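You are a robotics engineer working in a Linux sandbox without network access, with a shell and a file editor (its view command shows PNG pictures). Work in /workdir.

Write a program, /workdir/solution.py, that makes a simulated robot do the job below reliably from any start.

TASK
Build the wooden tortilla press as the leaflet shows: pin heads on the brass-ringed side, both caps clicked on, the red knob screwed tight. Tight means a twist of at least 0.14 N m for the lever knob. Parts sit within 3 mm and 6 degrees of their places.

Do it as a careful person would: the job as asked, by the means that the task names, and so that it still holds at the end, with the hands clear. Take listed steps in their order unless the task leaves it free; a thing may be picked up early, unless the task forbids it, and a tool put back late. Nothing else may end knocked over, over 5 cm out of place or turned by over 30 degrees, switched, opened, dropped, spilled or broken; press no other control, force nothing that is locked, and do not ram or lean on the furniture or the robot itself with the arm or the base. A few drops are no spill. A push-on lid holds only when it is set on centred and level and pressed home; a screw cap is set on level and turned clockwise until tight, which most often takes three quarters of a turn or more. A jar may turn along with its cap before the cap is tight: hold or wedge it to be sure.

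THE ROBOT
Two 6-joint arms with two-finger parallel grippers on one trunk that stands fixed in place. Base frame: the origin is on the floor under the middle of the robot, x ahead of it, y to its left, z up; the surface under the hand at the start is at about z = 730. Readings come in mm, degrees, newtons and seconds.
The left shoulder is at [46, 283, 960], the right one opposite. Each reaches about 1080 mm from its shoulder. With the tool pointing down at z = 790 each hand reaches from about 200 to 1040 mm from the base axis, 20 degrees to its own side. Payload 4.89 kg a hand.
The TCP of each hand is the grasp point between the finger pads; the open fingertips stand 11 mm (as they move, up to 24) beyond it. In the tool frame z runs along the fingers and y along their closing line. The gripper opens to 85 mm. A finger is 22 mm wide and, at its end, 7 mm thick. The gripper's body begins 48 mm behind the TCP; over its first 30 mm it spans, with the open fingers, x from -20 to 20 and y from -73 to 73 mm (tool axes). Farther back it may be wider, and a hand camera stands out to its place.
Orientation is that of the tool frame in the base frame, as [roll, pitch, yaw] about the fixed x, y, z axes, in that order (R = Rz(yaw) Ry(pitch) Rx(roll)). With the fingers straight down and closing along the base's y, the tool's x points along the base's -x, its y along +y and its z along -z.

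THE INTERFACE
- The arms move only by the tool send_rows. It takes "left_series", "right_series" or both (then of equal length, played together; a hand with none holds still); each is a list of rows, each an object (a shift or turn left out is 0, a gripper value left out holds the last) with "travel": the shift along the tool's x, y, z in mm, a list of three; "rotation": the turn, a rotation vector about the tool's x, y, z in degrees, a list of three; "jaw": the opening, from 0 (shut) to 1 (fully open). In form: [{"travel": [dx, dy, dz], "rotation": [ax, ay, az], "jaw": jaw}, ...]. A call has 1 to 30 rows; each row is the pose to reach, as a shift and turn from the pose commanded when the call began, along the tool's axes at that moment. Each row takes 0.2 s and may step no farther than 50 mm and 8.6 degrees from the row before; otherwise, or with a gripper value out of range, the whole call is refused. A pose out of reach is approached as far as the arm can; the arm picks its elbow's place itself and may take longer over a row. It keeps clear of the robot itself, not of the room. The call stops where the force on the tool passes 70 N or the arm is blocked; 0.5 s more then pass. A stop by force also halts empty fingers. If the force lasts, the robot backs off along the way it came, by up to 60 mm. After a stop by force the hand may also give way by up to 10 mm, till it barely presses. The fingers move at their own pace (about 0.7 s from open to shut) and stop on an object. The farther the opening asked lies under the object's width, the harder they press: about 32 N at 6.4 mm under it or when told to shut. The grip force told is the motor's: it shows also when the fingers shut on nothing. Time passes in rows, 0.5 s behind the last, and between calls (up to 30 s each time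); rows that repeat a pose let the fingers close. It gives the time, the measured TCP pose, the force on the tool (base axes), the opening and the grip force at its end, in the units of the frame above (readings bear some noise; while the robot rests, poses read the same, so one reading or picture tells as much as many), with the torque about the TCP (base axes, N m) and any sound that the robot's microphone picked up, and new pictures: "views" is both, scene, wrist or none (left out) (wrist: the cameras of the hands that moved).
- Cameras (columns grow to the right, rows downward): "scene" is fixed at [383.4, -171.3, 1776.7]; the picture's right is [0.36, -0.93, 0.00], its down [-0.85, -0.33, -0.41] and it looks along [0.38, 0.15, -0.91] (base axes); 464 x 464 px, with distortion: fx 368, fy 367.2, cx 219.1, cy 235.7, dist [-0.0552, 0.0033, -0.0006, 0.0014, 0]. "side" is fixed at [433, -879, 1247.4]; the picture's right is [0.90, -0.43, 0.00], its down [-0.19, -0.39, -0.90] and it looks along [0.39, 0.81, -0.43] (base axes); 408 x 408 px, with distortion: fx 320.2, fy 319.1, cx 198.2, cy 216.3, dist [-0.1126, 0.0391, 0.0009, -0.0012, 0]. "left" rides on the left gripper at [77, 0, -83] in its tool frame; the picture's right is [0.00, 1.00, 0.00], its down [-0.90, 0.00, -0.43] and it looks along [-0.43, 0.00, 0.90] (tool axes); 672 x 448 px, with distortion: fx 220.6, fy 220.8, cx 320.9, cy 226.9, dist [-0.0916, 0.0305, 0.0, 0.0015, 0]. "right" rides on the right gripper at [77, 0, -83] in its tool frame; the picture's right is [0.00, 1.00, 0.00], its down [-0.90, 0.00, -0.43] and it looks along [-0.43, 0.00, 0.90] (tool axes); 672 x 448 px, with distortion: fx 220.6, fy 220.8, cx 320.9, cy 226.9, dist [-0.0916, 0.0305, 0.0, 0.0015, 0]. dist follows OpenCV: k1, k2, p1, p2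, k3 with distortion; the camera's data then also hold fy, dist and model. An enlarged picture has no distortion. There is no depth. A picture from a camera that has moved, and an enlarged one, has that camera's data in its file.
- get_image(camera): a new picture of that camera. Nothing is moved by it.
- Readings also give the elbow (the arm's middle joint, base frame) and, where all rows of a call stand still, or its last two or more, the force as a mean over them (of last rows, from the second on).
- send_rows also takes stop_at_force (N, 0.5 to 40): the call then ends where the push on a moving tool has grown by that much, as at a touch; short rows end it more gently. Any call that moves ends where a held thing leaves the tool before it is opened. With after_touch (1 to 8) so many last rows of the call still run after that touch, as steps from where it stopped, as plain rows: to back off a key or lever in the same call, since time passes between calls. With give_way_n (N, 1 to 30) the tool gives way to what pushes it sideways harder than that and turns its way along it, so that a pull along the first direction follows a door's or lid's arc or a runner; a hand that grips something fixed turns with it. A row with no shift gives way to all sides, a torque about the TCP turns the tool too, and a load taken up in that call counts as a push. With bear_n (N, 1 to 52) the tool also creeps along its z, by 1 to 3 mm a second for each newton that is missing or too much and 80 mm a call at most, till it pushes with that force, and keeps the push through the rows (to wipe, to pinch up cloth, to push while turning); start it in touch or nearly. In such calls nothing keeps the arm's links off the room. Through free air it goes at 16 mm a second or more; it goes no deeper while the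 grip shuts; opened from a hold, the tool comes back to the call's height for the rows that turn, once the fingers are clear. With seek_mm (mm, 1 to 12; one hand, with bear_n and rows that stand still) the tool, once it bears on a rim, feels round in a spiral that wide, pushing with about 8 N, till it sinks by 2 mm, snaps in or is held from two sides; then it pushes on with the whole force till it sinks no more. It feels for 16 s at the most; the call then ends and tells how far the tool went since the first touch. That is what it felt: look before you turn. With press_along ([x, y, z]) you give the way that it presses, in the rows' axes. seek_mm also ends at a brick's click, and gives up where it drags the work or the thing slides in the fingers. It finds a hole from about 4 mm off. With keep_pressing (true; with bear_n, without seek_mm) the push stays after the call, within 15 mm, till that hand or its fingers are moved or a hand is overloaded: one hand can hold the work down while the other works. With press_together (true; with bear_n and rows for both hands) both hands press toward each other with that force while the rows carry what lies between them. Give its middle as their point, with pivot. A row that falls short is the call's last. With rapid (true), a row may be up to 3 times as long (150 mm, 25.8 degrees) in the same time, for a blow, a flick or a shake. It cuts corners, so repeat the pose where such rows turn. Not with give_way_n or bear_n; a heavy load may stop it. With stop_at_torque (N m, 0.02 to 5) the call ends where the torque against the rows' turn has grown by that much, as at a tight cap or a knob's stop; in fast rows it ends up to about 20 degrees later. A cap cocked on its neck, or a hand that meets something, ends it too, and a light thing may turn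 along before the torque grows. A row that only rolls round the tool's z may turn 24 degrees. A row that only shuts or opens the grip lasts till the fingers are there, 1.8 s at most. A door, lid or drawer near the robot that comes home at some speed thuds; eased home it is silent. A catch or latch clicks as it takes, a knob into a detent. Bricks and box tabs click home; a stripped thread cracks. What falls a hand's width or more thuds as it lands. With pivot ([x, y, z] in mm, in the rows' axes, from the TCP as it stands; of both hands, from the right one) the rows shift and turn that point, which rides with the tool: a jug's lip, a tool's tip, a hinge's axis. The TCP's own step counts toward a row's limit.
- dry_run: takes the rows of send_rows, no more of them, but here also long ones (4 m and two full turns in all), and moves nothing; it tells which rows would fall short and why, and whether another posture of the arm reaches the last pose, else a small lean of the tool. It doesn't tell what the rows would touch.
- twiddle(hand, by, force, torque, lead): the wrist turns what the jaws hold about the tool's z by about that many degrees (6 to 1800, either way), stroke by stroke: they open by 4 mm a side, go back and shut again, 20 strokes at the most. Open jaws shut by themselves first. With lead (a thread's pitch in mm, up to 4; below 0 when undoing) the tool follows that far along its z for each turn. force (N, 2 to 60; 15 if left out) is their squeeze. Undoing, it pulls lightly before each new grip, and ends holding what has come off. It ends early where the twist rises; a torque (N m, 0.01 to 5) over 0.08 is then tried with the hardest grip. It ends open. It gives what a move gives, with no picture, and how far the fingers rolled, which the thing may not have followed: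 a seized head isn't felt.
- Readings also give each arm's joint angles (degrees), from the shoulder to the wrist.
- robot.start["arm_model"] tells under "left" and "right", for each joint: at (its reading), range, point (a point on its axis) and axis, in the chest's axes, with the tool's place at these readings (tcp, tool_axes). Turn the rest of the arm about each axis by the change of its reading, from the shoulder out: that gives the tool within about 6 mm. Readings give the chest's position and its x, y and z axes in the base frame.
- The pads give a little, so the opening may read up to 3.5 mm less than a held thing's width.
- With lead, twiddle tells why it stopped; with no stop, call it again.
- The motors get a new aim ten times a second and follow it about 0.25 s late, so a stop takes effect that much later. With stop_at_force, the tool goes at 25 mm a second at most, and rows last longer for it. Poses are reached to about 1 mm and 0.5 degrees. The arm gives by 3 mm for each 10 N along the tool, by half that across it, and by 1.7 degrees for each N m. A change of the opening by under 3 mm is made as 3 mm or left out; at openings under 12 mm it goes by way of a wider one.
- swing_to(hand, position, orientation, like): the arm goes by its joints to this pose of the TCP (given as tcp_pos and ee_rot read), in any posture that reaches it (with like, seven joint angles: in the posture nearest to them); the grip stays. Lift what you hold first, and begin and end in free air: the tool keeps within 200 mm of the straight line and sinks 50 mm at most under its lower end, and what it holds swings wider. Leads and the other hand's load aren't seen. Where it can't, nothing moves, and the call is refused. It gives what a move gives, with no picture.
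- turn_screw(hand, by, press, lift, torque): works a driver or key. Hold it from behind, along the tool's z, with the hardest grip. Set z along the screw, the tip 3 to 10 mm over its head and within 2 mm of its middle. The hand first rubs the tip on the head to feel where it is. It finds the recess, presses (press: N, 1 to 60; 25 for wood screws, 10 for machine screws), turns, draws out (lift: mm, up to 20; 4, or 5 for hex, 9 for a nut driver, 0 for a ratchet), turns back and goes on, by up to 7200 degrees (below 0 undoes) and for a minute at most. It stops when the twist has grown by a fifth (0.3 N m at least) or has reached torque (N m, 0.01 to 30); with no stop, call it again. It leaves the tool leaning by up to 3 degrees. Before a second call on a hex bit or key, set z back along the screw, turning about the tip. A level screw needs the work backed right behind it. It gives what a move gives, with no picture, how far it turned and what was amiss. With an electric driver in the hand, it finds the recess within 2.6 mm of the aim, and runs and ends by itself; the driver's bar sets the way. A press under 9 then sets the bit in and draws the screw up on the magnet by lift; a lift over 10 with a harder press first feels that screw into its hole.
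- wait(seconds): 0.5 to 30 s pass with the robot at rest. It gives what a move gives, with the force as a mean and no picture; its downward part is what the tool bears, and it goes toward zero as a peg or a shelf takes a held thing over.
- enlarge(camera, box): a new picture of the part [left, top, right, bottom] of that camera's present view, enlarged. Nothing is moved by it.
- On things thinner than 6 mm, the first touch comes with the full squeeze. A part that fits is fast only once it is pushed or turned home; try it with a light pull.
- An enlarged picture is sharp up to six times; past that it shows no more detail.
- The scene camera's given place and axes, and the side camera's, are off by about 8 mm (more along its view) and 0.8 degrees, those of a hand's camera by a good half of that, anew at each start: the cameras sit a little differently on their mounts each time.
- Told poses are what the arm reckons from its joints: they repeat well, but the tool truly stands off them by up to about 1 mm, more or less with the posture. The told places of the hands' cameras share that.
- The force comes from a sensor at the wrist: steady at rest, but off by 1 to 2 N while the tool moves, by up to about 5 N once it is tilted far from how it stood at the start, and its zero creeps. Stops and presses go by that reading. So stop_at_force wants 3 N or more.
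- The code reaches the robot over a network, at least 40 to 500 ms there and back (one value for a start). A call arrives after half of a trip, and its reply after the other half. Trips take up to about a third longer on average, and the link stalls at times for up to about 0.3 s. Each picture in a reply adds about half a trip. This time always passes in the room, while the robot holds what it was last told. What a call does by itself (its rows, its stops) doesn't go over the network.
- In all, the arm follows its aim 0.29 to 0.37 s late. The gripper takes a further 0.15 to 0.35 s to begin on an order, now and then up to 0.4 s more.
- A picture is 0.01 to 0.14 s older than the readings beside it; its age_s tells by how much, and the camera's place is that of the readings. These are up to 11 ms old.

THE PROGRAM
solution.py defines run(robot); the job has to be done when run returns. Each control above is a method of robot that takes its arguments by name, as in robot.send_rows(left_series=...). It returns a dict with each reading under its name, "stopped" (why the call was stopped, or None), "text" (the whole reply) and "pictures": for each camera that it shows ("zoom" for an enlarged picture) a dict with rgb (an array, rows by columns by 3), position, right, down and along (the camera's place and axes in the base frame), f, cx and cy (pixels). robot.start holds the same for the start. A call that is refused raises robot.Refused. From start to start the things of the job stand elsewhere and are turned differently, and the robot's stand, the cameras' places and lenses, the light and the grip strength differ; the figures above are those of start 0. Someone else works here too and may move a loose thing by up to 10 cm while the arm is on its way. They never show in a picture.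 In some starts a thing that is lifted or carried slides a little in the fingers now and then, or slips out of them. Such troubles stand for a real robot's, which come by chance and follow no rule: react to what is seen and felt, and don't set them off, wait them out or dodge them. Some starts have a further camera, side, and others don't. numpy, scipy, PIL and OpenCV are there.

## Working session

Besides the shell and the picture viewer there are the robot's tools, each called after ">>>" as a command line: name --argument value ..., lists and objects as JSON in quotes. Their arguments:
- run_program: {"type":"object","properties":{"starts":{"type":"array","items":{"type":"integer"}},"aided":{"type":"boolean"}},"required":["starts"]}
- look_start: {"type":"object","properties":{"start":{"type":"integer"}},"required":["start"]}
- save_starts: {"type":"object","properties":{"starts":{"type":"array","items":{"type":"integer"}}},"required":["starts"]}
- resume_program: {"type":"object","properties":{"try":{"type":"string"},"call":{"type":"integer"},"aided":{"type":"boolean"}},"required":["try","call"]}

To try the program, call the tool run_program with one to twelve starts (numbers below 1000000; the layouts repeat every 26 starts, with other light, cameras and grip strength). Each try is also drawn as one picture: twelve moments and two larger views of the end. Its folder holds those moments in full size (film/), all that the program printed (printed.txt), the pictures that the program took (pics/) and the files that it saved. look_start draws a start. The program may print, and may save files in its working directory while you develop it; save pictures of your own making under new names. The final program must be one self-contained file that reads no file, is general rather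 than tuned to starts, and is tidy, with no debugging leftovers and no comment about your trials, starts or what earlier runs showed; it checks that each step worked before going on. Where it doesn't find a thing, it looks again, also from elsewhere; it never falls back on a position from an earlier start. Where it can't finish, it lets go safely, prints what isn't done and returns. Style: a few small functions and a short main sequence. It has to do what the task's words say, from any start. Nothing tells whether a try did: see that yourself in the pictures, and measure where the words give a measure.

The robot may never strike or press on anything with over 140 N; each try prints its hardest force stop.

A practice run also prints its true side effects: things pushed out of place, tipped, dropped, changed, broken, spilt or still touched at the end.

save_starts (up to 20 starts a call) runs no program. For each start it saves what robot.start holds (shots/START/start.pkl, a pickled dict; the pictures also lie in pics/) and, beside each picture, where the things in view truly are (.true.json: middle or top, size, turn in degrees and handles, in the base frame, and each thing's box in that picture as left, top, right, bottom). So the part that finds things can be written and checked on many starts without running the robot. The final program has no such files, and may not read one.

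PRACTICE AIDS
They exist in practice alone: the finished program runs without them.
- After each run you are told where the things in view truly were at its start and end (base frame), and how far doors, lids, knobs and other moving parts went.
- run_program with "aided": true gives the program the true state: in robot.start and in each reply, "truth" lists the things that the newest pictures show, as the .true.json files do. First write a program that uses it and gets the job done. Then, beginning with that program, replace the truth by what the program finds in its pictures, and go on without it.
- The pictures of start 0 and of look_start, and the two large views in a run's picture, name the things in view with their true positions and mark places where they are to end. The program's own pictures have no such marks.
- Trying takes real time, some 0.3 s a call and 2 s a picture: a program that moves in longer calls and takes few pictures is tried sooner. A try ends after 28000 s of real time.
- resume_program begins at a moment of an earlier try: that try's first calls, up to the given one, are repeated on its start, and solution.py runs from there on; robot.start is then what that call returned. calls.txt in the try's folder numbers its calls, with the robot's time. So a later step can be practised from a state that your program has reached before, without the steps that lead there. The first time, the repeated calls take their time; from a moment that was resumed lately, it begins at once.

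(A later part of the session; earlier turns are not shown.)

```bash
cd /workdir; cat src/40_plan.py src/42_measure.py
```

```text
# ---------------------------------------------------------------- planning

MARGIN = 12.0


class Cell:
    """The robot and what it knows of the table."""

    def __init__(self, robot):
        self.robot, self.parts = robot, kit()
        self.hands = [Hand(robot, side) for side in SIDES]
        self.base, self.tries = self.parts[0], Counter()
        self.clutter, self.edge, self.top = np.zeros((0, 3)), None, None

    def other(self, hand):
        return self.hands[hand is self.hands[0]]

    def before(self, part):
        return self.parts[self.parts.index(part) - 1]

    def bodies(self, *left_out):
        """The parts whose places are known."""
        return [part for part in self.parts if part.pose is not None and part not in left_out]

    def holds(self, points):
        """Whether all the points lie over the table's top."""
        rows, columns = ((points[:, :2] - GRID[0, 0]) / STEP).astype(int).clip(0, np.subtract(self.top.shape, 1)).T
        return self.top[rows, columns].all()

    def able(self, part):
        """The hands that can fit a part: pins come from the brass side, caps from the other."""
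        brass = min(self.hands, key=lambda hand: hand.shoulder @ self.base.pose[:3, 0])
        return [brass] if part.kind is PIN else [self.other(brass)] if part.kind is CAP else self.hands

    def clearance(self, shapes, bodies, limit=MARGIN):
        """How near the posed shapes come to the bodies or to other things on the table."""
        for shape, T in shapes:
            for body in bodies:
                limit = apart(shape, T, body.shape, body.pose, limit)
            near = self.clutter[(abs(self.clutter - at(T, shape.centre)) < shape.radius + limit).all(1)]
            limit = shape.distance(at(inv(T), near), limit)
        return limit


def lowest(shapes):
    return min(at(T, shape.corners)[:, 2].min() for shape, T in shapes) - TABLE


def hover(part):
    """The way up from a grip to where the camera takes in the part."""
    return min(40 + part.shape.radius / 2, 105) * Z


def reach_cost(hand, T, way):
    """The strain at a pose and along the way back from it; it is better if the hand can also rise high there."""
    here, back, high = (hand.strain(shifted(T, shift)) for shift in (0, way, (*way[:2], 110)))
    return max(here, back, min(high, 25))


def stances(cell, holds, poses, way, bodies, spare=LET_GO):
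    """For each hand and grip that work on a part at one of the poses: the cost, and that pose.
    The hand comes and goes along the way."""
    found = {}
    for hand, grip in holds:
        best = np.inf
        for cost, i in sorted((reach_cost(hand, P @ grip.pose, way), i) for i, P in enumerate(poses)):
            if cost >= best:
                break
            T, wide = poses[i] @ grip.pose, grip.width + spare
            shapes = [s for k in (0, 0.3, 0.6, 1) for s in hand.shapes(shifted(T, k * way), wide)]
            if lowest(shapes[:1]) < 1 or lowest(shapes[1:5]) < 8:
                continue
            room = cell.clearance(shapes, bodies)
            cost += 0.03 * (MARGIN - room) ** 2 if room > 1 else np.inf
            if cost < best:
                best, found[hand, grip] = cost, (cost + grip.cost / 2, poses[i])
    return found


def picks(cell, part, where, holds, to_come=()):
    """The stances for taking a part; a hold that has been tried again and again costs more."""
    poses = [where @ spin for spin in part.kind.spins]
    found = stances(cell, holds, poses, hover(part), [*cell.bodies(part), *to_come], SPARE)
    return {hold: (cost + 4 * max(0, cell.tries[part, hold] - 2), T) for hold, (cost, T) in found.items()}


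def seat_options(cell, part):
    """The holds that may take a part to its seat, its poses there and the way back from it."""
    holds = list(product(cell.able(part), [grip for grip in part.kind.grips if grip.cost < ROUGH]))
    return holds, [part.home @ spin for spin in part.kind.spins], part.run * part.home[:3, 2]


def seats(cell, part, bodies):
    return stances(cell, *seat_options(cell, part), bodies)


Plan = namedtuple("Plan", "cost hand grip source goal")


def best_plan(sources, goals):
    """The cheapest hold that works at both ends, or None."""
    return min((Plan(sources[hold][0] + goals[hold][0], *hold, sources[hold][1], goals[hold][1])
                for hold in sources if hold in goals), key=lambda plan: plan.cost, default=None)


def put_downs(part):
    """How a part may be set down: upright or, if it is not so now, also on its side.
    A lever that has rolled over is leant so far back that it rolls on by itself."""
    up = part.pose[2, :3]
    if part.kind is not LEVER or up[2] > 0.6:
        return part.kind.rests[:1 + (up[2] < 0.6)]
    roll = heading((up[2], -up[0]))
    T = turn(Y, roll - np.copysign(50, roll))
    return [shifted(T, -at(T, part.shape.corners)[:, 2].min() * Z)]


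def free_spots(cell, part, keep_free):
    """Poses on the table where a part has room, the nearest first, each with its cost."""
    spots = [shifted(T, (x, y, 0)) for rest, step in zip(put_downs(part), (40, 80)) for T in part.kind.lying(rest, 30)
             for x in np.arange(cell.edge + 50, 390, step) for y in range(-480, 481, step)]
    for spot in sorted(spots, key=lambda T: np.linalg.norm(T[:2, 3] - part.pose[:2, 3])):
        corners = at(spot, part.shape.corners)
        if cell.holds(corners - (20, 0, 0)):
            room = cell.clearance([(part.shape, spot)], [*cell.bodies(part), *keep_free], 40)
            if room > 15:
                yield spot, 0.005 * (40 - room) ** 2 + gap(spot, part.pose)[0] / 100


def detour_cost(cell, part, spot):
    """The cost of a spot from which a part cannot go straight to its seat.
    It is best upright and near the base, or else lying so that it can be set upright."""
    cost = 100 + gap(spot, cell.base.pose)[0] / 10
    if spot[2, 2] > 0.6 or part.kind in (PIN, LEVER):
        return cost
    from_above = [grip for grip in part.kind.grips if grip.pose[2, 2] < -0.5]
    righting = picks(cell, part, spot, product(cell.hands, from_above))
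    return cost + 100 + 5 * min(map(first, righting.values()), default=50)


def relay_plan(cell, part, goals, keep_free=()):
    """A plan that shifts a part to a spot from which it can go to its seat, or else to a handier one; or None."""
    sources = picks(cell, part, part.pose, product(cell.hands, part.kind.grips))
    sources = dict(sorted(sources.items(), key=lambda item: item[1][0])[:12])
    plans, leading_on = [], 0
    for spot, cost in free_spots(cell, part, keep_free) if sources else ():
        poses = [spot @ spin for spin in part.kind.spins]
        plan = best_plan(sources, stances(cell, sources, poses, hover(part), cell.bodies(part)))
        if plan:
            onward = best_plan(picks(cell, part, spot, goals, keep_free), goals)
            leading_on += onward is not None
            cost += onward.cost if onward else 5 * cost + detour_cost(cell, part, spot)
            plans.append(plan._replace(cost=plan.cost + cost))
        if leading_on > 25:
            break
    return min(plans, key=lambda plan: plan.cost, default=None)


def drag_way(cell, part):
    """The short way over the surface that best takes a part to where it can be gripped."""
    def cost(way):
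        passing = [(part.shape, shifted(part.pose, k * way + 3 * Z)) for k in (0.3, 0.6, 1)]
        if cell.clearance(passing, cell.bodies(part)) < -1 or not cell.holds(at(passing[-1][1], part.shape.corners)):
            return np.inf
        options = picks(cell, part, shifted(part.pose, way), product(cell.hands, part.kind.grips))
        room = cell.clearance(passing[-1:], cell.bodies(part), 50)
        return min(map(first, options.values()), default=100) + (np.linalg.norm(way) - room) / 20

    return min((at(spin, length * X) for spin in spins(12) for length in (20, 35, 55)), key=cost)


def sweep(start, goal):
    """The room that the base needs to slide from one pose to another."""
    return [Body(BASE.shape, T) for T in line(start, goal, 15)] if max(gap(start, goal)) > 1 else []


def in_the_way(cell, start, goal):
    """The loose parts that the base comes too near as it slides."""
    def room(part, T):
        return apart(part.shape, part.pose, BASE.shape, T, 22)

    return [part for part in cell.parts if part.loose
            and any(room(part, body.pose) < room(part, start) - 1 for body in sweep(start, goal))]


def press_before(cell, part):
    """The press as it will stand when a part's turn has come."""
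    return [Body(p.shape, p.home if p.host else p.pose) for p in cell.parts[:cell.parts.index(part)]]


def hemmed_in(cell, part):
    """Whether a part lies so that no hand could take it, when its turn has come."""
    holds, poses = product(cell.hands, part.kind.grips), [part.pose @ spin for spin in part.kind.spins]
    return (apart(part.shape, part.pose, BASE.shape, cell.base.pose, 120) < 120
            and not stances(cell, holds, poses, hover(part), press_before(cell, part), SPARE + 8))


def building_cost(cell, limit):
    """How awkward all the fitting is with the base where it stands; it stops counting at the limit."""
    total = 0.0
    for part in [part for part in cell.parts[::-1] if part.loose]:
        holds, poses, way = seat_options(cell, part)
        total += min(reach_cost(hand, T @ grip.pose, way) + grip.cost / 2 for hand, grip in holds for T in poses)
        if total > limit:
            break
    return total


def building_site(cell):
    """The pose of the base that best trades an easy reach against the work of sliding it there."""
    base, start, loose = cell.base, cell.base.pose, [part for part in cell.parts if part.loose]
    if any(lowest([(part.shape, part.pose)]) > 5 for part in loose):
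        return start
    best, stuck = (np.inf, start), [part for part in loose if hemmed_in(cell, part)]
    bother = 1 if cell.parts[1].loose else 6
    moves = product(range(-160, 81, 20), range(-120, 121, 30), range(-48, 49, 12))
    for cost, x, y, yaw in sorted((np.hypot(np.hypot(x, y), 2 * yaw) / 40 + bother * any((x, y, yaw)), x, y, yaw)
                                  for x, y, yaw in moves):
        base.pose = shifted(start @ turn(Z, yaw), (x, y, 0))
        near, far = at(base.pose, [(0, -125, 0), (0, 137, 0)])[:, 0] - cell.edge
        if cost < best[0] and near > -20 and far > 15 and cell.clearance([(base.shape, base.pose)], []) >= MARGIN:
            cost += building_cost(cell, best[0] - cost)
            if cost < best[0]:
                moved = in_the_way(cell, start, base.pose)
                cost += sum(2 + 30 * (part in stuck) if part in moved else 30 * hemmed_in(cell, part) for part in loose)
                best = min(best, (cost, base.pose), key=first)
    base.pose = start
    return best[1]


def route(cell, hand, goal, opening, level, back):
    """Poses up to a level, across, so far back toward the robot, and down to the goal;
    and by how much that way is tighter than its ends."""
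    def shapes(T):
        return hand.shapes(T, opening) + ([(hand.part.shape, T @ hand.part.offset)] if hand.part else [])

    def raised(T):
        return hand.within_reach(shifted(T, max(0, level - lowest(shapes(T))) * Z))

    ends = [hand.joints(raised(shifted(T, -back * X))) for T in (hand.pose, goal)]
    if ends[0] is None or ends[1] is None:
        return np.inf, None
    count = int(max(gap(hand.pose, goal)[0] / 25, abs(ends[1] - ends[0]).sum() / 8)) + 1
    across = [hand.links(angles)[-1] for angles in np.linspace(*ends, count + 1)]
    stations = [hand.pose, *map(raised, [hand.pose, *across, goal]), goal]
    path = [T for A, B in zip(stations, stations[1:]) if max(gap(A, B)) > 0.01 for T in line(A, B, 35)]
    if any(hand.joints(T) is None for T in path[1:]):
        return np.inf, None
    other = cell.other(hand)
    bodies = cell.bodies(hand.part) + [Body(*posed) for posed in other.shapes(other.pose, other.opening)]
    rooms = [cell.clearance(shapes(T), bodies) for T in [hand.pose, *path]]
    loss = min(rooms[0], rooms[-1]) - min(rooms)
    return loss if rooms[-1] > -3 and (loss < 1 or min(rooms) > 4) else np.inf, path


def travel(cell, hand, goal, opening=None):
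    """Take the hand to a pose by a clear way: a load low over the table, an empty hand above everything."""
    levels = (25, 50, 80, 110, 145, 180, 230) if hand.part else (160, 130, 100, 70, 40, 200, 260)
    best, width = (np.inf, None), hand.opening if opening is None else opening
    for back, level in product((0, 40, 90), levels):
        if best[0] >= 1:
            best = min(best, route(cell, hand, goal, width, level, back), key=first)
    if best[0] == np.inf:
        raise Trouble(f"no clear way for the {hand.side} hand")
    hand.follow(best[1], opening)


def park(cell, hand):
    travel(cell, hand, pose(hand.shoulder + (380, 100 * SIDES[hand.side], 70)) @ tool(180))
# ---------------------------------------------------------------- measuring

def calibrate(cell, hand):
    """Find how the camera sits on the hand, from where it sees the finger pads."""
    for tilt in (30, 10, 45):
        travel(cell, hand, hand.within_reach(pose((30, 0.8 * hand.shoulder[1], 1030)) @ tool(180, tilt)))
        sights = []
        for opening in (30, 85):
            hand.jaws(opening)
            view = hand.look(at(hand.pose, list(product((-25, 25), (-58, 58), (-35, 35)))))
            pads, solids = Shape([pad(s, hand.opening) for s in (-1, 1)]), view.gripper.shape.solids
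            sights.append((view, Body(pads, view.tool), [Body(Shape(solids[2:4] + solids[5:]), view.tool)]))
        if adjust(sights, hand.mount, CAMERA, (5, 5, 6, 0.4, 0.4, 0.4)) > 0.75:
            return
        hand.mount.pose = CAMERA
    raise Trouble(f"the {hand.side} camera could not be calibrated")


def sight(cell, view, part):
    return view, part, [view.gripper, *cell.bodies(part)]


def load(cell, part):
    """A part and all that rides on it."""
    return [body for body in cell.bodies() if body is part or body.rides_on(part)]


def lies_flat(T):
    return T[2, 2] > 0.998 and T[2, 3] < TABLE + 12


def settled(part, T):
    """A pose of the part that is nearly on the table, put right on it."""
    low = lowest([(part.shape, T)])
    return levelled(T, TABLE) if lies_flat(T) else shifted(T, -low * Z) if low < 4 else T


def fit(cell, views, part, start, mm, degrees, alone=False, free=False):
    """Fit a part, alone or with its load, from a pose that may be so far off. Gives the support and the pose.
    Unless it is free it keeps its height and its lean; but the height of a big part takes up the arm's own error."""
    height, lean = (mm, degrees) if free else (1.5 if part.big and not part.carrier else 0.5, 0.05)
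    part.pose = start if free else settled(part, start)
    sights = [sight(cell, view, body) for view in views for body in ([part] if alone else load(cell, part))]
    support = adjust(sights, part, pose(at(part.pose, part.shape.centre)), (mm, mm, height, lean, lean, degrees))
    return support, part.pose


def in_sight(cell, view, part):
    """How much of a part's outline the view shows."""
    probe = view.probe(*sight(cell, view, part)[1:], 1)
    return probe.weights.sum() if probe else 0


def best_fits(cell, views, part, starts, mm, degrees, free):
    """Fits from several poses, the one that explains the most edges first: (evidence, support, pose).
    Each view judges a fit after a small shift of its own, as the views do not quite agree."""
    fits = []
    for start in starts:
        _, T = fit(cell, views, part, start, mm, degrees, free=free)
        supports, amounts = np.array([(fit(cell, [view], part, T, 0.7, 0.2)[0], in_sight(cell, view, part))
                                      for view in views]).T
        fits.append(((supports - 0.55) @ amounts, np.average(supports, weights=amounts + 1), T))
    return sorted(fits, key=first, reverse=True)


def fit_held(cell, view, hand):
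    """Fit the part between the pads; it may have slid down, and a long one along and askew. Gives the support."""
    part, start, normal = hand.part, hand.part.pose, hand.pose[:3, 1]
    level = unit(np.cross(normal, Z))
    frame = pose(at(hand.pose, (0, 0, fingertip(hand.opening) - 11)), np.c_[level, normal, np.cross(level, normal)])
    slid = 3 if part.big or part.kind is BLOCK else 0.5, 0.3, 3, 0.5, 0.3 if part.kind in (CAP, KNOB) else 2.5, 0.5
    fits = []
    for tolerances, doubt in (((0.5, 0.3, 0.5, 0.5, 0.3, 0.5), 0.0), (slid, 0.02)):
        part.pose = start
        fits.append((adjust([sight(cell, view, part)], part, frame, tolerances) - doubt, part.pose))
    support, part.pose = max(fits, key=first)
    return support


def around(part, margin):
    return at(part.pose, part.shape.corners + margin * np.sign(part.shape.corners - part.shape.centre))


def flips(part, T):
    """A pose of the part, and that pose end for end."""
    middle = pose(at(T, part.shape.centre))
    return [T, middle @ turn(Z, 180) @ inv(middle) @ T]


def stud_support(hand, lever_pose):
    """How well a close look bears out a stud on the lever at this pose."""
    stud, centre = Body(STUD, lever_pose), at(lever_pose, STUD.centre)
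    view = hand.look(centre[None])
    return adjust([(view, stud, [view.gripper])], stud, pose(centre), (0.7, 0.7, 0.5, 0.05, 0.05, 0.05))


def shows_bore(view, cap):
    """Whether the upper end of a standing cap is darker in the middle than at the rim."""
    top, ring = at(cap.pose, cap.shape.centre) + 8.5 * Z, circle(0, Z, 1)[:, 0]
    middle, rim = (np.median(sample(view.logs, view.pixels(top + radius * ring)[None])) for radius in (1.5, 6.3))
    return rim - middle > 0.6


def check_ends(cell, hand, view, part):
    """Correct which way round a cap stands or a lever lies, as their outlines hardly tell."""
    if part.kind is CAP and abs(part.pose[2, 2]) > 0.99 and shows_bore(view, part) == (part.pose[2, 2] > 0):
        part.pose = part.pose @ CAP.rests[2]
    if part.kind is LEVER and lies_flat(part.pose):
        support, T = max(((stud_support(hand, option), option) for option in flips(part, part.pose)), key=first)
        fit(cell, [view], part, T if support > 0.2 else T @ LEVER.rests[3], 2, 0.5)


def measure(cell, hand, part):
    """Look at a part from close by and correct its pose; a fitted one is measured with the whole press."""
    view = hand.look(around(part, 12))
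    part = part if part.carrier is None else cell.base
    start, shiny = part.pose, part.kind is PIN
    support, T = fit(cell, [view], part, start, 4, 3)
    if shiny or load(cell, part) == [cell.base]:
        other, turned = fit(cell, [view], part, flips(part, start)[1], 4, 3)
        support, T = (other, turned) if other > support + (0.15 if shiny else 0.05) else (support, T)
    if support < (0.5 if shiny else 0.6):
        part.pose = start
        part.lose("is not where it was")
    part.pose = T
    check_ends(cell, hand, view, part)
    return view


def go_above(cell, part, azimuth=0):
    """Take the handier hand to where its camera looks down on a part. Gives that hand."""
    above = (pose(at(part.pose, part.shape.centre)) @ turn(Z, azimuth)
             @ pose((-60, 0, 180 if part.big else 165)) @ tool(180, 10))
    hand = min(cell.hands, key=lambda hand: min(hand.strain(above), 50) + gap(hand.pose, above)[0] / 100)
    park(cell, cell.other(hand))
    travel(cell, hand, hand.within_reach(above), 85)
    return hand


def tumbles(part, place):
    """The poses in which a fallen part may lie at a place: on any side, level or, if it is long, leaning."""
    centre, floor = at(place, part.shape.centre), lowest([(part.shape, place)])
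    if part.kind in (CAP, KNOB):
        level, leans = [T for rest in part.kind.rests for T in part.kind.lying(rest, 15)], []
    else:
        level = [T @ inv(part.kind.rests[0]) @ rest for T in flips(part, place) for rest in part.kind.rests]
        leans = [turn((np.cos(a), np.sin(a), 0), lean) for a in np.arange(8) * np.pi / 4 for lean in (12, 27)]
    return [[shifted(T, np.r_[(centre - at(T, part.shape.centre))[:2], floor - lowest([(part.shape, T)])])
             for T in poses] for poses in (level, [lean @ T for T in level for lean in leans])]


def examine(cell, part, views):
    """Find how a fallen part lies near its supposed pose. Gives the support and the pose."""
    fits = []
    for starts, free in zip(tumbles(part, part.pose), (False, True)):
        for mm, keep in ((8, None), (5, 8), (2, 3)) if not fits or fits[0][1] < 0.8 else ():
            found = best_fits(cell, views, part, starts[:keep], mm, 0.8 * mm, free)
            starts, fits = [T for _, _, T in found], sorted(fits + found, key=first, reverse=True)
    return fits[0][1], settled(part, fits[0][2])


def inspect(cell):
    """Measure the press from above, and how the lid and the lever lie on it."""
    view = measure(cell, go_above(cell, cell.base), cell.base)
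    for part in load(cell, cell.base):
        if part.big:
            start = part.pose if part is cell.base else levelled(part.pose, part.home[2, 3])
            fit(cell, [view], part, start, 2, 1, alone=True)


def aim(cell, hand, seat):
    """Bring the held part by eye before its seat. Gives the seat's pose."""
    part, base = hand.part, cell.base
    size = 30 if part.kind in (PIN, CAP) else 80
    for _ in range(4):
        region = at(part.host.pose @ seat, list(product((-size, size), (-size, size), (0,))))
        view = hand.look(np.vstack([region, around(part, 0)]), 1.0 if part.big else 0.7)
        if fit_held(cell, view, hand) < 0.62 or gap(inv(part.offset), hand.plan.grip.pose)[1] > 7:
            raise Trouble(f"the {part.name} has shifted in the fingers")
        if fit(cell, [view], base, base.pose, 1.5, 0.5)[0] < 0.4:
            base.lose("is not where it was")
        if part.host is not base:
            fit(cell, [view], part.host, part.host.pose, 0.7, 0.2)
        wanted = part.host.pose @ seat @ pose((0, 0, part.run))
        distance, angle = gap(part.pose, wanted)
        hand.bring(wanted)
        if distance < 1.5 and angle < 1:
            break
    return part.host.pose @ seat
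```

```bash
cd /workdir; cat src/45_find.py src/70_job.py
```

```text
# ---------------------------------------------------------------- finding

STEP = 2.5
GRID = np.stack(np.meshgrid(np.arange(-90, 640, STEP), np.arange(-640, 640, STEP), indexing="ij"), 2)
GREEN, DEEP_GREEN, BROWN, YELLOW, RED, BLACK, STEEL, SEEN = range(8)
LOOKS = {BASE: (BROWN, 28), LID: (BROWN, 22), LEVER: (YELLOW, 15), BLOCK: (YELLOW, 9),
         KNOB: (RED, 22), CAP: (BLACK, 11), PIN: (STEEL, 6)}


def green_points(picture):
    """Points strewn at the table's height, in the robot's base frame, that are green in a picture."""
    points = np.random.default_rng(0).uniform((-600, -1500, TABLE), (1500, 1500, TABLE), (360000, 3))
    red, green, blue = cv2.split(cv2.GaussianBlur(picture["rgb"].astype(np.float32), (0, 0), 1) + 5)
    local = at(inv(told_pose(picture)), points)
    tint = green / red * (green > 0.98 * blue)
    mask = (tint > max(1.1, 0.86 * np.percentile(tint, 95))).astype(np.float32)
    hits = sample(mask, lens(local, picture).reshape(600, 600, 2), cv2.BORDER_CONSTANT).ravel() > 0.5
    return points[hits & (local[:, 2] > 0.45 * np.linalg.norm(local, axis=1))]


def face_table(cell):
    """Move the origin under the middle of the table's near edge, with x across that edge."""
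    def edge(yaw):
        counts, depths = np.histogram(points @ turn(Z, yaw)[:3, 0], np.arange(200, 1000, 4))
        rises = np.convolve(counts, np.repeat((1, -1), 6), "valid")
        return rises.max(), turn(Z, yaw) @ pose(depths[rises.argmax() + 6] * X)

    robot = cell.robot
    points = np.vstack([green_points(robot.get_image(camera=name)["pictures"][name]) for name in ("scene", *SIDES)])
    rise, T = max(map(edge, np.arange(-90, 90, 0.25)), key=first)
    if rise < 600:
        raise Trouble("the table is not in sight")
    across, along, _ = at(inv(T), np.unique(points, axis=0)).T
    middle, reply = np.percentile(along[abs(across - 80) < 70], (5, 95)).mean(), robot.wait(seconds=0.5)
    for hand in cell.hands:
        hand.stand = inv(T @ pose(middle * Y))
        hand.read(reply)


def overhead(view, image, height=0.0):
    """What an image of the view holds for each cell of the table, at a height over it."""
    points = np.c_[GRID.reshape(-1, 2), np.full(GRID.size // 2, TABLE + height)]
    return sample(image, view.pixels(points).reshape(GRID.shape), cv2.BORDER_CONSTANT)


def silhouette(view, bodies, grow):
    mask = np.zeros(PICTURE[::-1], np.uint8)
    for body in bodies:
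        for solid in body.shape.solids:
            pixels = view.pixels(at(body.pose, solid.corners)).clip(-9999, 9999).round().astype(np.int32)
            cv2.fillConvexPoly(mask, cv2.convexHull(pixels), 1)
    return cv2.dilate(mask, np.ones((2 * grow + 1,) * 2, np.uint8)) > 0


def colours(view):
    """For each pixel, which of the colours it has. The table's green sets the white balance."""
    seen = ~silhouette(view, [view.gripper], 6)
    middle = (abs(GRID[..., 0] - 220) < 150) & (abs(GRID[..., 1]) < 480)
    middle &= overhead(view, seen.astype(np.float32)) > 0.99
    rgb = cv2.GaussianBlur(view.picture["rgb"].astype(np.float32), (0, 0), 0.6) + 1
    tints = overhead(view, rgb / rgb[..., 1:2])[middle]
    rgb *= (0.76, 1, 0.89) / np.median(tints[tints[:, 0] <= np.median(tints[:, 0])], axis=0)
    hue, rich, _ = cv2.split(cv2.cvtColor(rgb, cv2.COLOR_RGB2HSV))
    hue = (hue + 60) % 360 - 60
    change = np.log((rgb + 10) / (cv2.medianBlur(rgb.clip(0, 255).astype(np.uint8), 41) + 10.0))
    lighter, tinted = change.mean(2), abs(change[..., 0] - change[..., 1])
    odd = (np.maximum(lighter, 0) / 0.12 + tinted / 0.09 - 0.6).clip(0, 1) * (rich < 0.2)
    dark = ((-0.18 - lighter) / 0.2).clip(0, 1) * (rich < 0.25) * (tinted / 0.06).clip(0, 1)
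    green = (abs(hue - 150) < 45) * (1 - odd)
    maps = [green * (rich > 0.06), green * (rich / 0.05 - 2).clip(0, 1), (abs(hue - 17) < 14) * (rich > 0.25),
            (abs(hue - 61) < 30) * (rich > 0.14), (abs(hue + 4) < 15) * (rich > 0.4), dark, odd, seen]
    return (np.dstack(maps) * seen[..., None]).astype(np.float32)


def footprint(shape, T, grow=0):
    """The cells that a shape covers, around the place under its middle."""
    half = int(shape.radius / STEP) + 7
    mask = np.zeros((2 * half + 1,) * 2, np.uint8)
    for solid in shape.solids:
        cells = at(T, solid.corners)[:, 1::-1] - at(T, shape.centre)[1::-1]
        cv2.fillConvexPoly(mask, cv2.convexHull(((cells / STEP + half) * 16).astype(np.int32)), 1, shift=4)
    return cv2.dilate(mask, np.ones((2 * grow + 1,) * 2, np.uint8)).astype(np.float32)


def candidates(cell, part, maps, level=0, last=None):
    """Places where a patch of the part's colour and form lies on the table, or at a level over it on the wood
    of the press: (score, pose), best first. Places far from its last pose score less."""
    colour, height = LOOKS[part.kind]
    known = [body for body in cell.bodies(part) if not level or LOOKS[body.kind][0] != BROWN]
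    total = sum(overhead(view, image * ~silhouette(view, known, 3)[..., None], level + height) for view, image in maps)
    own, seen, small = total[..., colour] * cell.top, total[..., SEEN], colour in (RED, BLACK, STEEL)
    ground = total[..., GREEN] * (total[..., DEEP_GREEN].clip(0, 1) if small else 1) + (level > 0) * total[..., BROWN]
    inside = np.minimum(1.3 * own / (seen + 0.3), 0.9) if small else (own - ground) / (own + ground + 0.1)
    outside = (3 * ground - 2 * seen if small else ground - 2 * own) / (seen + 0.3)
    poses, scores = part.kind.lying(part.kind.rests[0], 4 if part.big else 5), []
    for T in poses:
        body, ring = footprint(part.shape, T), footprint(part.shape, T, 5) - footprint(part.shape, T, 2)
        filled, framed = cv2.filter2D(inside, -1, body / body.sum()), cv2.filter2D(outside, -1, ring / ring.sum())
        scores.append(np.minimum(filled, 0.1 * filled + 0.5 if colour == STEEL else 1) + 0.4 * framed)
    best, which, found = np.max(scores, 0) * cell.top, np.argmax(scores, 0), []
    if last is not None:
        best -= np.interp(np.linalg.norm(GRID - at(last, part.shape.centre)[:2], axis=2), (50, 200, 600), (0, 0.3, 0.4))
    for _ in range(3):
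        spot = np.unravel_index(best.argmax(), best.shape)
        T = poses[which[spot]]
        found.append((best[spot], shifted(T, np.r_[GRID[spot] - at(T, part.shape.centre)[:2], level])))
        best[np.linalg.norm(GRID - GRID[spot], axis=2) < 0.5 * part.shape.radius + 10] = 0
    return found


def opened(mask, size):
    """A mask without what is narrower than a size."""
    return cv2.morphologyEx(mask.astype(np.uint8), cv2.MORPH_OPEN, np.ones((size, size), np.uint8)) > 0


def chart_table(cell, maps):
    """Find the table's top and its near edge."""
    green = opened(sum(overhead(view, image[..., DEEP_GREEN]) for view, image in maps) > 0.5, 3)
    rows = np.flatnonzero(green.sum(1) * STEP > 450)
    if not len(rows):
        raise Trouble("the table is not in sight")
    columns = np.flatnonzero(green[rows[0]:rows[0] + 80].sum(0) * STEP > 120)
    cell.edge, cell.top = GRID[rows[0], 0, 0], np.zeros(green.shape, bool)
    cell.top[rows[0] + 1:, columns[0] + 8:columns[-1] - 7] = True


def chart_clutter(cell, maps):
    """Put walls of points around what is neither table nor part: low around small things, else high."""
    total = known = 0
    for view, image in maps:
        hidden = silhouette(view, cell.bodies(), 6)
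        total += overhead(view, image * ~hidden[..., None])
        known += overhead(view, image[..., DEEP_GREEN] + hidden)
    strange = cell.top & (total[..., SEEN] > 0.9) & ((total[..., GREEN] < 0.5) | opened(known < 0.5, 21))
    strange = cv2.morphologyEx(opened(strange, 2).astype(np.uint8), cv2.MORPH_CLOSE, np.ones((13, 13), np.uint8))
    walls = [np.zeros((0, 3))]
    for contour in cv2.findContours(strange, cv2.RETR_EXTERNAL, cv2.CHAIN_APPROX_NONE)[0]:
        area, rim = cv2.contourArea(contour) * STEP ** 2, GRID[contour[::3, 0, 1], contour[::3, 0, 0]]
        if area > 500 and rim[:, 0].max() > cell.edge + 50:
            walls += [np.c_[rim, np.full(len(rim), TABLE + z)] for z in range(4, 300 if area > 3000 else 30, 12)]
    cell.clutter = np.vstack(walls)


def locate(cell, part, maps):
    """Set the pose of a part that has none to what best suits the views, if anything does."""
    best = (1.3, None)
    for score, T in candidates(cell, part, maps):
        for start in flips(part, T)[:1 + (part.kind in (BASE, LEVER))] if score + 1 > best[0] else []:
            part.pose = start
            shown = sorted(((in_sight(cell, view, part), view) for view, _ in maps), key=first, reverse=True)
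            fits = [fit(cell, [view], part, start, 4, 3) for amount, view in shown[:2] if amount] or [(0, None)]
            best = max(best, (score + np.mean([support for support, _ in fits]), max(fits, key=first)[1]), key=first)
    part.pose = best[1]


def search(cell, part, maps):
    """Look from three sides at the places where a lost part may lie, those near its last pose first."""
    last, part.pose = part.pose, None
    best = (0.6, last)
    levels = (0,) if part.big else (0, 25, 50)
    places = [(score, T) for level in levels for score, T in candidates(cell, part, maps, level, last)
              if not level or cell.clearance([(part.shape, T)], cell.bodies()) < MARGIN]
    for score, part.pose in sorted(places, key=first, reverse=True)[:4] + candidates(cell, part, maps)[:1]:
        views = []
        for azimuth in (0, -50, 50) if best[0] < 0.8 and (part.lost or score > 0.45) else ():
            with suppress(Trouble):
                views.append(go_above(cell, part, azimuth).look(around(part, 30)))
        best = max(best, examine(cell, part, views), key=first) if views else best
        part.lost = best[1] is last
    part.pose = best[1]


def look_over(cell, x, azimuth):
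    """Views of the table from one row of places, each with its map of colours."""
    for hand, ys in zip(cell.hands, ((310, 70), (-150, -380))):
        park(cell, cell.other(hand))
        for y in ys:
            travel(cell, hand, hand.within_reach(pose((x, y, 1050)) @ tool(azimuth, -10)), 85)
            view = hand.look(np.array(list(product((x - 100, x + 330), (y - 230, y + 230), (TABLE,)))))
            yield view, colours(view)


def fallen(part):
    """Whether a part is known to lie otherwise than in its usual rest on the table."""
    T = part.pose
    return T is not None and (lowest([(part.shape, T)]) > 5 or abs(T[2, 2] - part.kind.rests[0][2, 2]) > 0.1)


def survey(cell):
    """Find the lost parts or, with none lost, the base and all loose parts; look again from elsewhere if need be."""
    free, maps = [part for part in cell.parts if part.carrier is None], []
    wanted = [] if any(part.lost for part in free) else [part for part in free if not fallen(part)]
    wanted.sort(key=lambda part: list(LOOKS).index(part.kind))
    for x, azimuth in ((100, 180), (160, 140), (140, 220)):
        maps += look_over(cell, x, azimuth)
        chart_table(cell, maps)
        for part in wanted:
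            part.pose = None
        for part in wanted:
            locate(cell, part, maps)
        for part in free:
            if part.lost:
                search(cell, part, maps)
        missing = [part for part in free if part.lost or part.pose is None]
        if not missing:
            return chart_clutter(cell, maps)
    for part in missing:
        part.lost = True
    raise Trouble("not found: " + ", ".join(part.name for part in missing))
# ---------------------------------------------------------------- handling

SEARCH = [(0, 0), (1.4, 0), (-1.4, 0), (0, 1.4), (0, -1.4), (2.8, 0), (-2.8, 0), (0, 2.8), (0, -2.8)]
TIGHT = 0.2


def take(cell, plan, part):
    """Grip a part after a second look. Tells whether it did: the part may lie otherwise than planned."""
    hand, grip = plan.hand, plan.grip
    cell.tries[part, (hand, grip)] += 1
    park(cell, cell.other(hand))
    part.pose = plan.source
    travel(cell, hand, shifted(part.pose @ grip.pose, hover(part)), grip.width + SPARE)
    measure(cell, hand, part)
    if max(gap(plan.source, part.pose)) > 15:
        return False
    goal = part.pose @ grip.pose
    hand.move(shifted(goal, hover(part)))
    if hand.move(goal, 5, stop_at_force=8):
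        if gap(hand.pose, goal)[0] > 4:
            part.lose("has something in the way of the fingers")
        hand.move(shifted(hand.pose, 2 * Z))
    hand.jaws(0)
    if abs(hand.opening - grip.width) > 4:
        part.ride(part.carrier if part.big else None)
        part.lose("was missed by the fingers")
    hand.part, hand.plan, part.carrier, part.offset = part, plan._replace(source=part.pose), hand, inv(grip.pose)
    return True


def release(hand, way, carrier=None):
    """Open the fingers and draw back along the way; a held part is left to its new carrier."""
    if hand.part:
        hand.leave(carrier)
    hand.jaws(hand.opening + LET_GO)
    hand.move(shifted(hand.pose, way))


def set_down(cell, hand, spot):
    part, goal = hand.part, spot @ hand.plan.grip.pose
    travel(cell, hand, shifted(goal, (35 if part.big else 20) * Z))
    hand.move(shifted(goal, -0.5 * Z), 2.5, stop_at_force=12)
    part.pose = spot
    if abs(goal[2, 1]) > 0.6:
        release(hand, -25 * unit(goal[:3, 2] * (1, 1, 0)))
        part.lose("was left to roll over")
    release(hand, hover(part))


def drag(cell, part):
    """Draw a part along with the shut fingertips on its top."""
    centre = at(part.pose, part.shape.centre)
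    top = pose((*centre[:2], at(part.pose, part.shape.corners)[:, 2].max()))
    touches = product(cell.hands, [Grip(tool(0, tilt), 0, (0, 0, 0), tilt / 10) for tilt in (0, 20, 40)])
    options = stances(cell, touches, [top @ spin for spin in spins(12)], 40 * Z, cell.bodies(part), 0)
    plan, way = best_plan(options, options), drag_way(cell, part)
    if plan is None:
        part.lose("is out of reach")
    hand, touch, part.lost = plan.hand, plan.source @ plan.grip.pose, True
    park(cell, cell.other(hand))
    travel(cell, hand, shifted(touch, 25 * Z), 0)
    hand.move(shifted(touch, centre - top[:3, 3]), 3, stop_at_force=3)
    hand.move(shifted(hand.pose, way), 4, bear_n=4)
    part.pose = shifted(part.pose, way)
    hand.move(shifted(hand.pose, 40 * Z))
    part.lose("had to be dragged")


def shift(cell, part, goals, keep_free=()):
    """Move a part to a better spot; where it cannot be gripped, move a near neighbour away or else drag it."""
    plan, moved = relay_plan(cell, part, goals, keep_free), part
    for room, other in sorted(((apart(p.shape, p.pose, part.shape, part.pose, 80), p)
                               for p in cell.parts if p.loose and p is not part), key=first):
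        if plan is None and room < 80:
            stays = [*keep_free, *press_before(cell, other), Body(other.shape, other.pose)]
            plan, moved = relay_plan(cell, other, seats(cell, other, []), stays), other
    if plan is None:
        drag(cell, part)
    if take(cell, plan, moved):
        set_down(cell, plan.hand, plan.goal)


def fetch(cell, part):
    """Bring a part before its seat, at every third try by way of another spot.
    Gives the hand and the seat, turned as that hand holds it."""
    goals = seats(cell, part, cell.bodies(part))
    cell.tries[part] += 1
    if cell.tries[part] % 3 == 0:
        shift(cell, part, goals, [Body(part.shape, part.pose)])
    for _ in range(6):
        plan = best_plan(picks(cell, part, part.pose, goals), goals)
        if plan is None:
            shift(cell, part, goals)
        elif take(cell, plan, part):
            seat = inv(part.host.pose) @ plan.goal
            travel(cell, plan.hand, plan.goal @ pose((0, 0, part.run)) @ plan.grip.pose)
            return plan.hand, seat
    raise Trouble(f"the {part.name} could not be fetched")


def way_in(part, far):
    """The part's poses on its way to a height over its seat. A tongue sways as it enters its fork."""
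    sway = [(3.5 * np.sin(k * np.pi / 4), -2, 37 - 0.4 * k) for k in range(33)] + [(0, 0, 14)]
    stations = [pose(point) for point in ((0, 0, part.run), *(sway if part.big else ()), (0, 0, far))]
    return [T for A, B in zip(stations, stations[1:]) for T in line(A, B, 2.6)]


def push_in(cell, hand, seat, force, near, far):
    """Line the held part up and push it in, to end between two heights over its seat.
    Where it is blocked before, try again a little to one side. Tells whether it met something."""
    part, before = hand.part, pose((0, 0, hand.part.run))
    for x, y in SEARCH:
        goal = aim(cell, hand, seat) @ pose((x, y, 0))
        hand.bring(goal @ before)
        met = hand.follow([goal @ T @ inv(part.offset) for T in way_in(part, far)], stop_at_force=force)
        if (inv(goal) @ part.pose)[2, 3] < near:
            return met
        hand.bring(goal @ before, 8)
        hand.bring(part.host.pose @ seat @ before)
    raise Trouble(f"the {part.name} does not go in")


def back_out(hand, why):
    hand.bring(hand.part.pose @ pose((0, 0, hand.part.run)), 8)
    raise Trouble(f"the {hand.part.name} {why}")


def take_fitted(cell, part, grips):
    """Grip a part that is to stay on the press. Gives the hand."""
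    options = picks(cell, part, part.pose, product(cell.hands, grips))
    plan = best_plan(options, options)
    if plan is None or not take(cell, plan, part):
        raise Trouble(f"the {part.name} is out of reach")
    plan.hand.leave(part.host)
    return plan.hand


def true_up(cell, part):
    """Shift the lid or the lever on the press until it lies straight at its seat."""
    for _ in range(3):
        if (abs(twist(inv(part.home) @ part.pose))[[0, 1, 5]] < (1.5, 1.0, 0.7)).all():
            return
        hand = take_fitted(cell, part, part.kind.grips)
        hand.move(part.home @ inv(part.pose) @ hand.pose)
        part.pose = part.home
        release(hand, hover(part))
        inspect(cell)


def slide_base(cell):
    """Slide the base to where the hands can do all the fitting, after clearing its way."""
    base, start, site = cell.base, cell.base.pose, building_site(cell)
    room = sweep(start, site)
    for part in in_the_way(cell, start, site):
        base.pose = site
        goals, press = seats(cell, part, []), press_before(cell, part)
        base.pose = start
        shift(cell, part, goals, room + press)
    holds = list(product(cell.hands, BASE.grips))
    plan = room and best_plan(picks(cell, base, start, holds), picks(cell, base, site, holds))
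    if plan and take(cell, plan, base):
        plan.hand.bring(site, 8, stop_at_force=20)
        release(plan.hand, hover(base))


# ---------------------------------------------------------------- the leaflet's steps

def lay_on(cell, part):
    hand, seat = fetch(cell, part)
    if not push_in(cell, hand, seat, 14, 6, -9):
        back_out(hand, "finds nothing to rest on")
    part.pose = part.host.pose @ seat
    release(hand, hover(part), part.host)


def push_pin(cell, pin):
    true_up(cell, cell.before(pin))
    hand, seat = fetch(cell, pin)
    push_in(cell, hand, seat, 5, 4, -3)
    pin.pose = cell.base.pose @ seat
    release(hand, 40 * pin.pose[:3, 2], cell.base)


def back_pin(cell, hand, pin):
    """Set the shut fingertips against the head of a pin."""
    grip = min((pin.home @ spin @ PIN.grips[0].pose for spin in PIN.spins), key=hand.strain)
    outward, corners = pin.home[:3, 2], (pad(1, 0).corners * (1, 0, 1)) @ grip[:3, :3].T
    touch = pose(at(pin.home, (0, 0, 16)) - corners[(corners @ outward).argmin()], grip[:3, :3])
    travel(cell, hand, shifted(touch, 15 * outward), 0)
    hand.move(shifted(touch, -2 * outward), 1, stop_at_force=3)


def click_cap(cell, cap):
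    hand, seat = fetch(cell, cap)
    helper = cell.other(hand)
    back_pin(cell, helper, cell.before(cap))
    push_in(cell, hand, seat, 6, 5, 1)
    outward = cap.home[:3, 2]
    steps = np.linspace(0.8, 20, 25)[:, None] * outward
    reply = cell.robot.send_rows(**hand.rows([shifted(hand.pose, -step) for step in steps]),
                                 **helper.rows([shifted(helper.pose, step) for step in steps]), stop_at_force=30)
    hand.read(reply), helper.read(reply)
    helper.move(shifted(helper.pose, -20 * outward))
    if "snap" not in reply["text"]:
        back_out(hand, "did not click on")
    cap.pose = cell.base.pose @ seat
    release(hand, 40 * outward, cell.base)


def start_knob(cell, knob):
    """Set the knob on its stud and give it a first turn under a light push."""
    hand, _ = fetch(cell, knob)
    hand.roll(-160)
    seat = knob.seat @ turn(Z, heading((inv(knob.host.pose) @ knob.pose)[:3, 0]))
    push_in(cell, hand, seat, 5, 8, 0)
    hand.roll(160, bear_n=6)
    knob.pose = shifted(knob.home, 5 * Z)
    release(hand, hover(knob), knob.host)


def tighten(cell, knob):
    """Screw the knob down until it is tight, with the lever held straight in its fork."""
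    hand, lever = take_fitted(cell, knob, KNOB.grips[:1]), knob.host
    place = at(lever.home @ knob.seat, KNOB.grips[0].pose[:3, 3] + Z)
    for _ in range(8):
        hand.move(pose(place, hand.pose[:3, :3]), 2, stop_at_force=8)
        text = hand.read(cell.robot.twiddle(hand=hand.side, by=720, force=15, torque=TIGHT, lead=1.0))["text"]
        if "shut on nothing" in text:
            knob.ride(None)
            knob.lose("fell off")
        if "torque asked" in text:
            hand.move(shifted(hand.pose, hover(knob)))
            knob.pose = knob.home
            inspect(cell)
            return true_up(cell, lever)
    raise Trouble("the knob does not get tight")


STEPS = {LID: lay_on, BLOCK: lay_on, LEVER: lay_on, PIN: push_pin, CAP: click_cap, KNOB: start_knob}


def build(cell):
    if cell.top is None:
        face_table(cell)
    for hand in cell.hands:
        if hand.mount.pose is CAMERA:
            calibrate(cell, hand)
    survey(cell)
    slide_base(cell)
    inspect(cell)
    for part in cell.parts:
        if part.loose:
            STEPS[part.kind](cell, part)
            inspect(cell)
    tighten(cell, cell.parts[-1])


def let_go(cell):
    """Put back what is held, and take the hands clear of the work."""
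    for hand in sorted(cell.hands, key=lambda hand: hand.part is not None):
        with suppress(Trouble, cell.robot.Refused):
            if hand.part:
                set_down(cell, hand, hand.plan.source)
        with suppress(Trouble, cell.robot.Refused):
            if hand.part:
                hand.move(shifted(hand.pose, -200 * Z), 5, stop_at_force=12)
                hand.leave()
            hand.jaws(hand.opening + LET_GO)
            park(cell, hand)


def run(robot):
    cell, setbacks = Cell(robot), Counter()
    while setbacks.total() < 16 and max(setbacks.values(), default=0) < 4:
        try:
            return build(cell)
        except (Trouble, robot.Refused) as trouble:
            print("Setback:", trouble)
            setbacks[str(trouble)] += 1
        finally:
            let_go(cell)
    print("Not done:", *[f"fitting the {part.name}," for part in cell.parts if part.loose], "tightening the knob")
```

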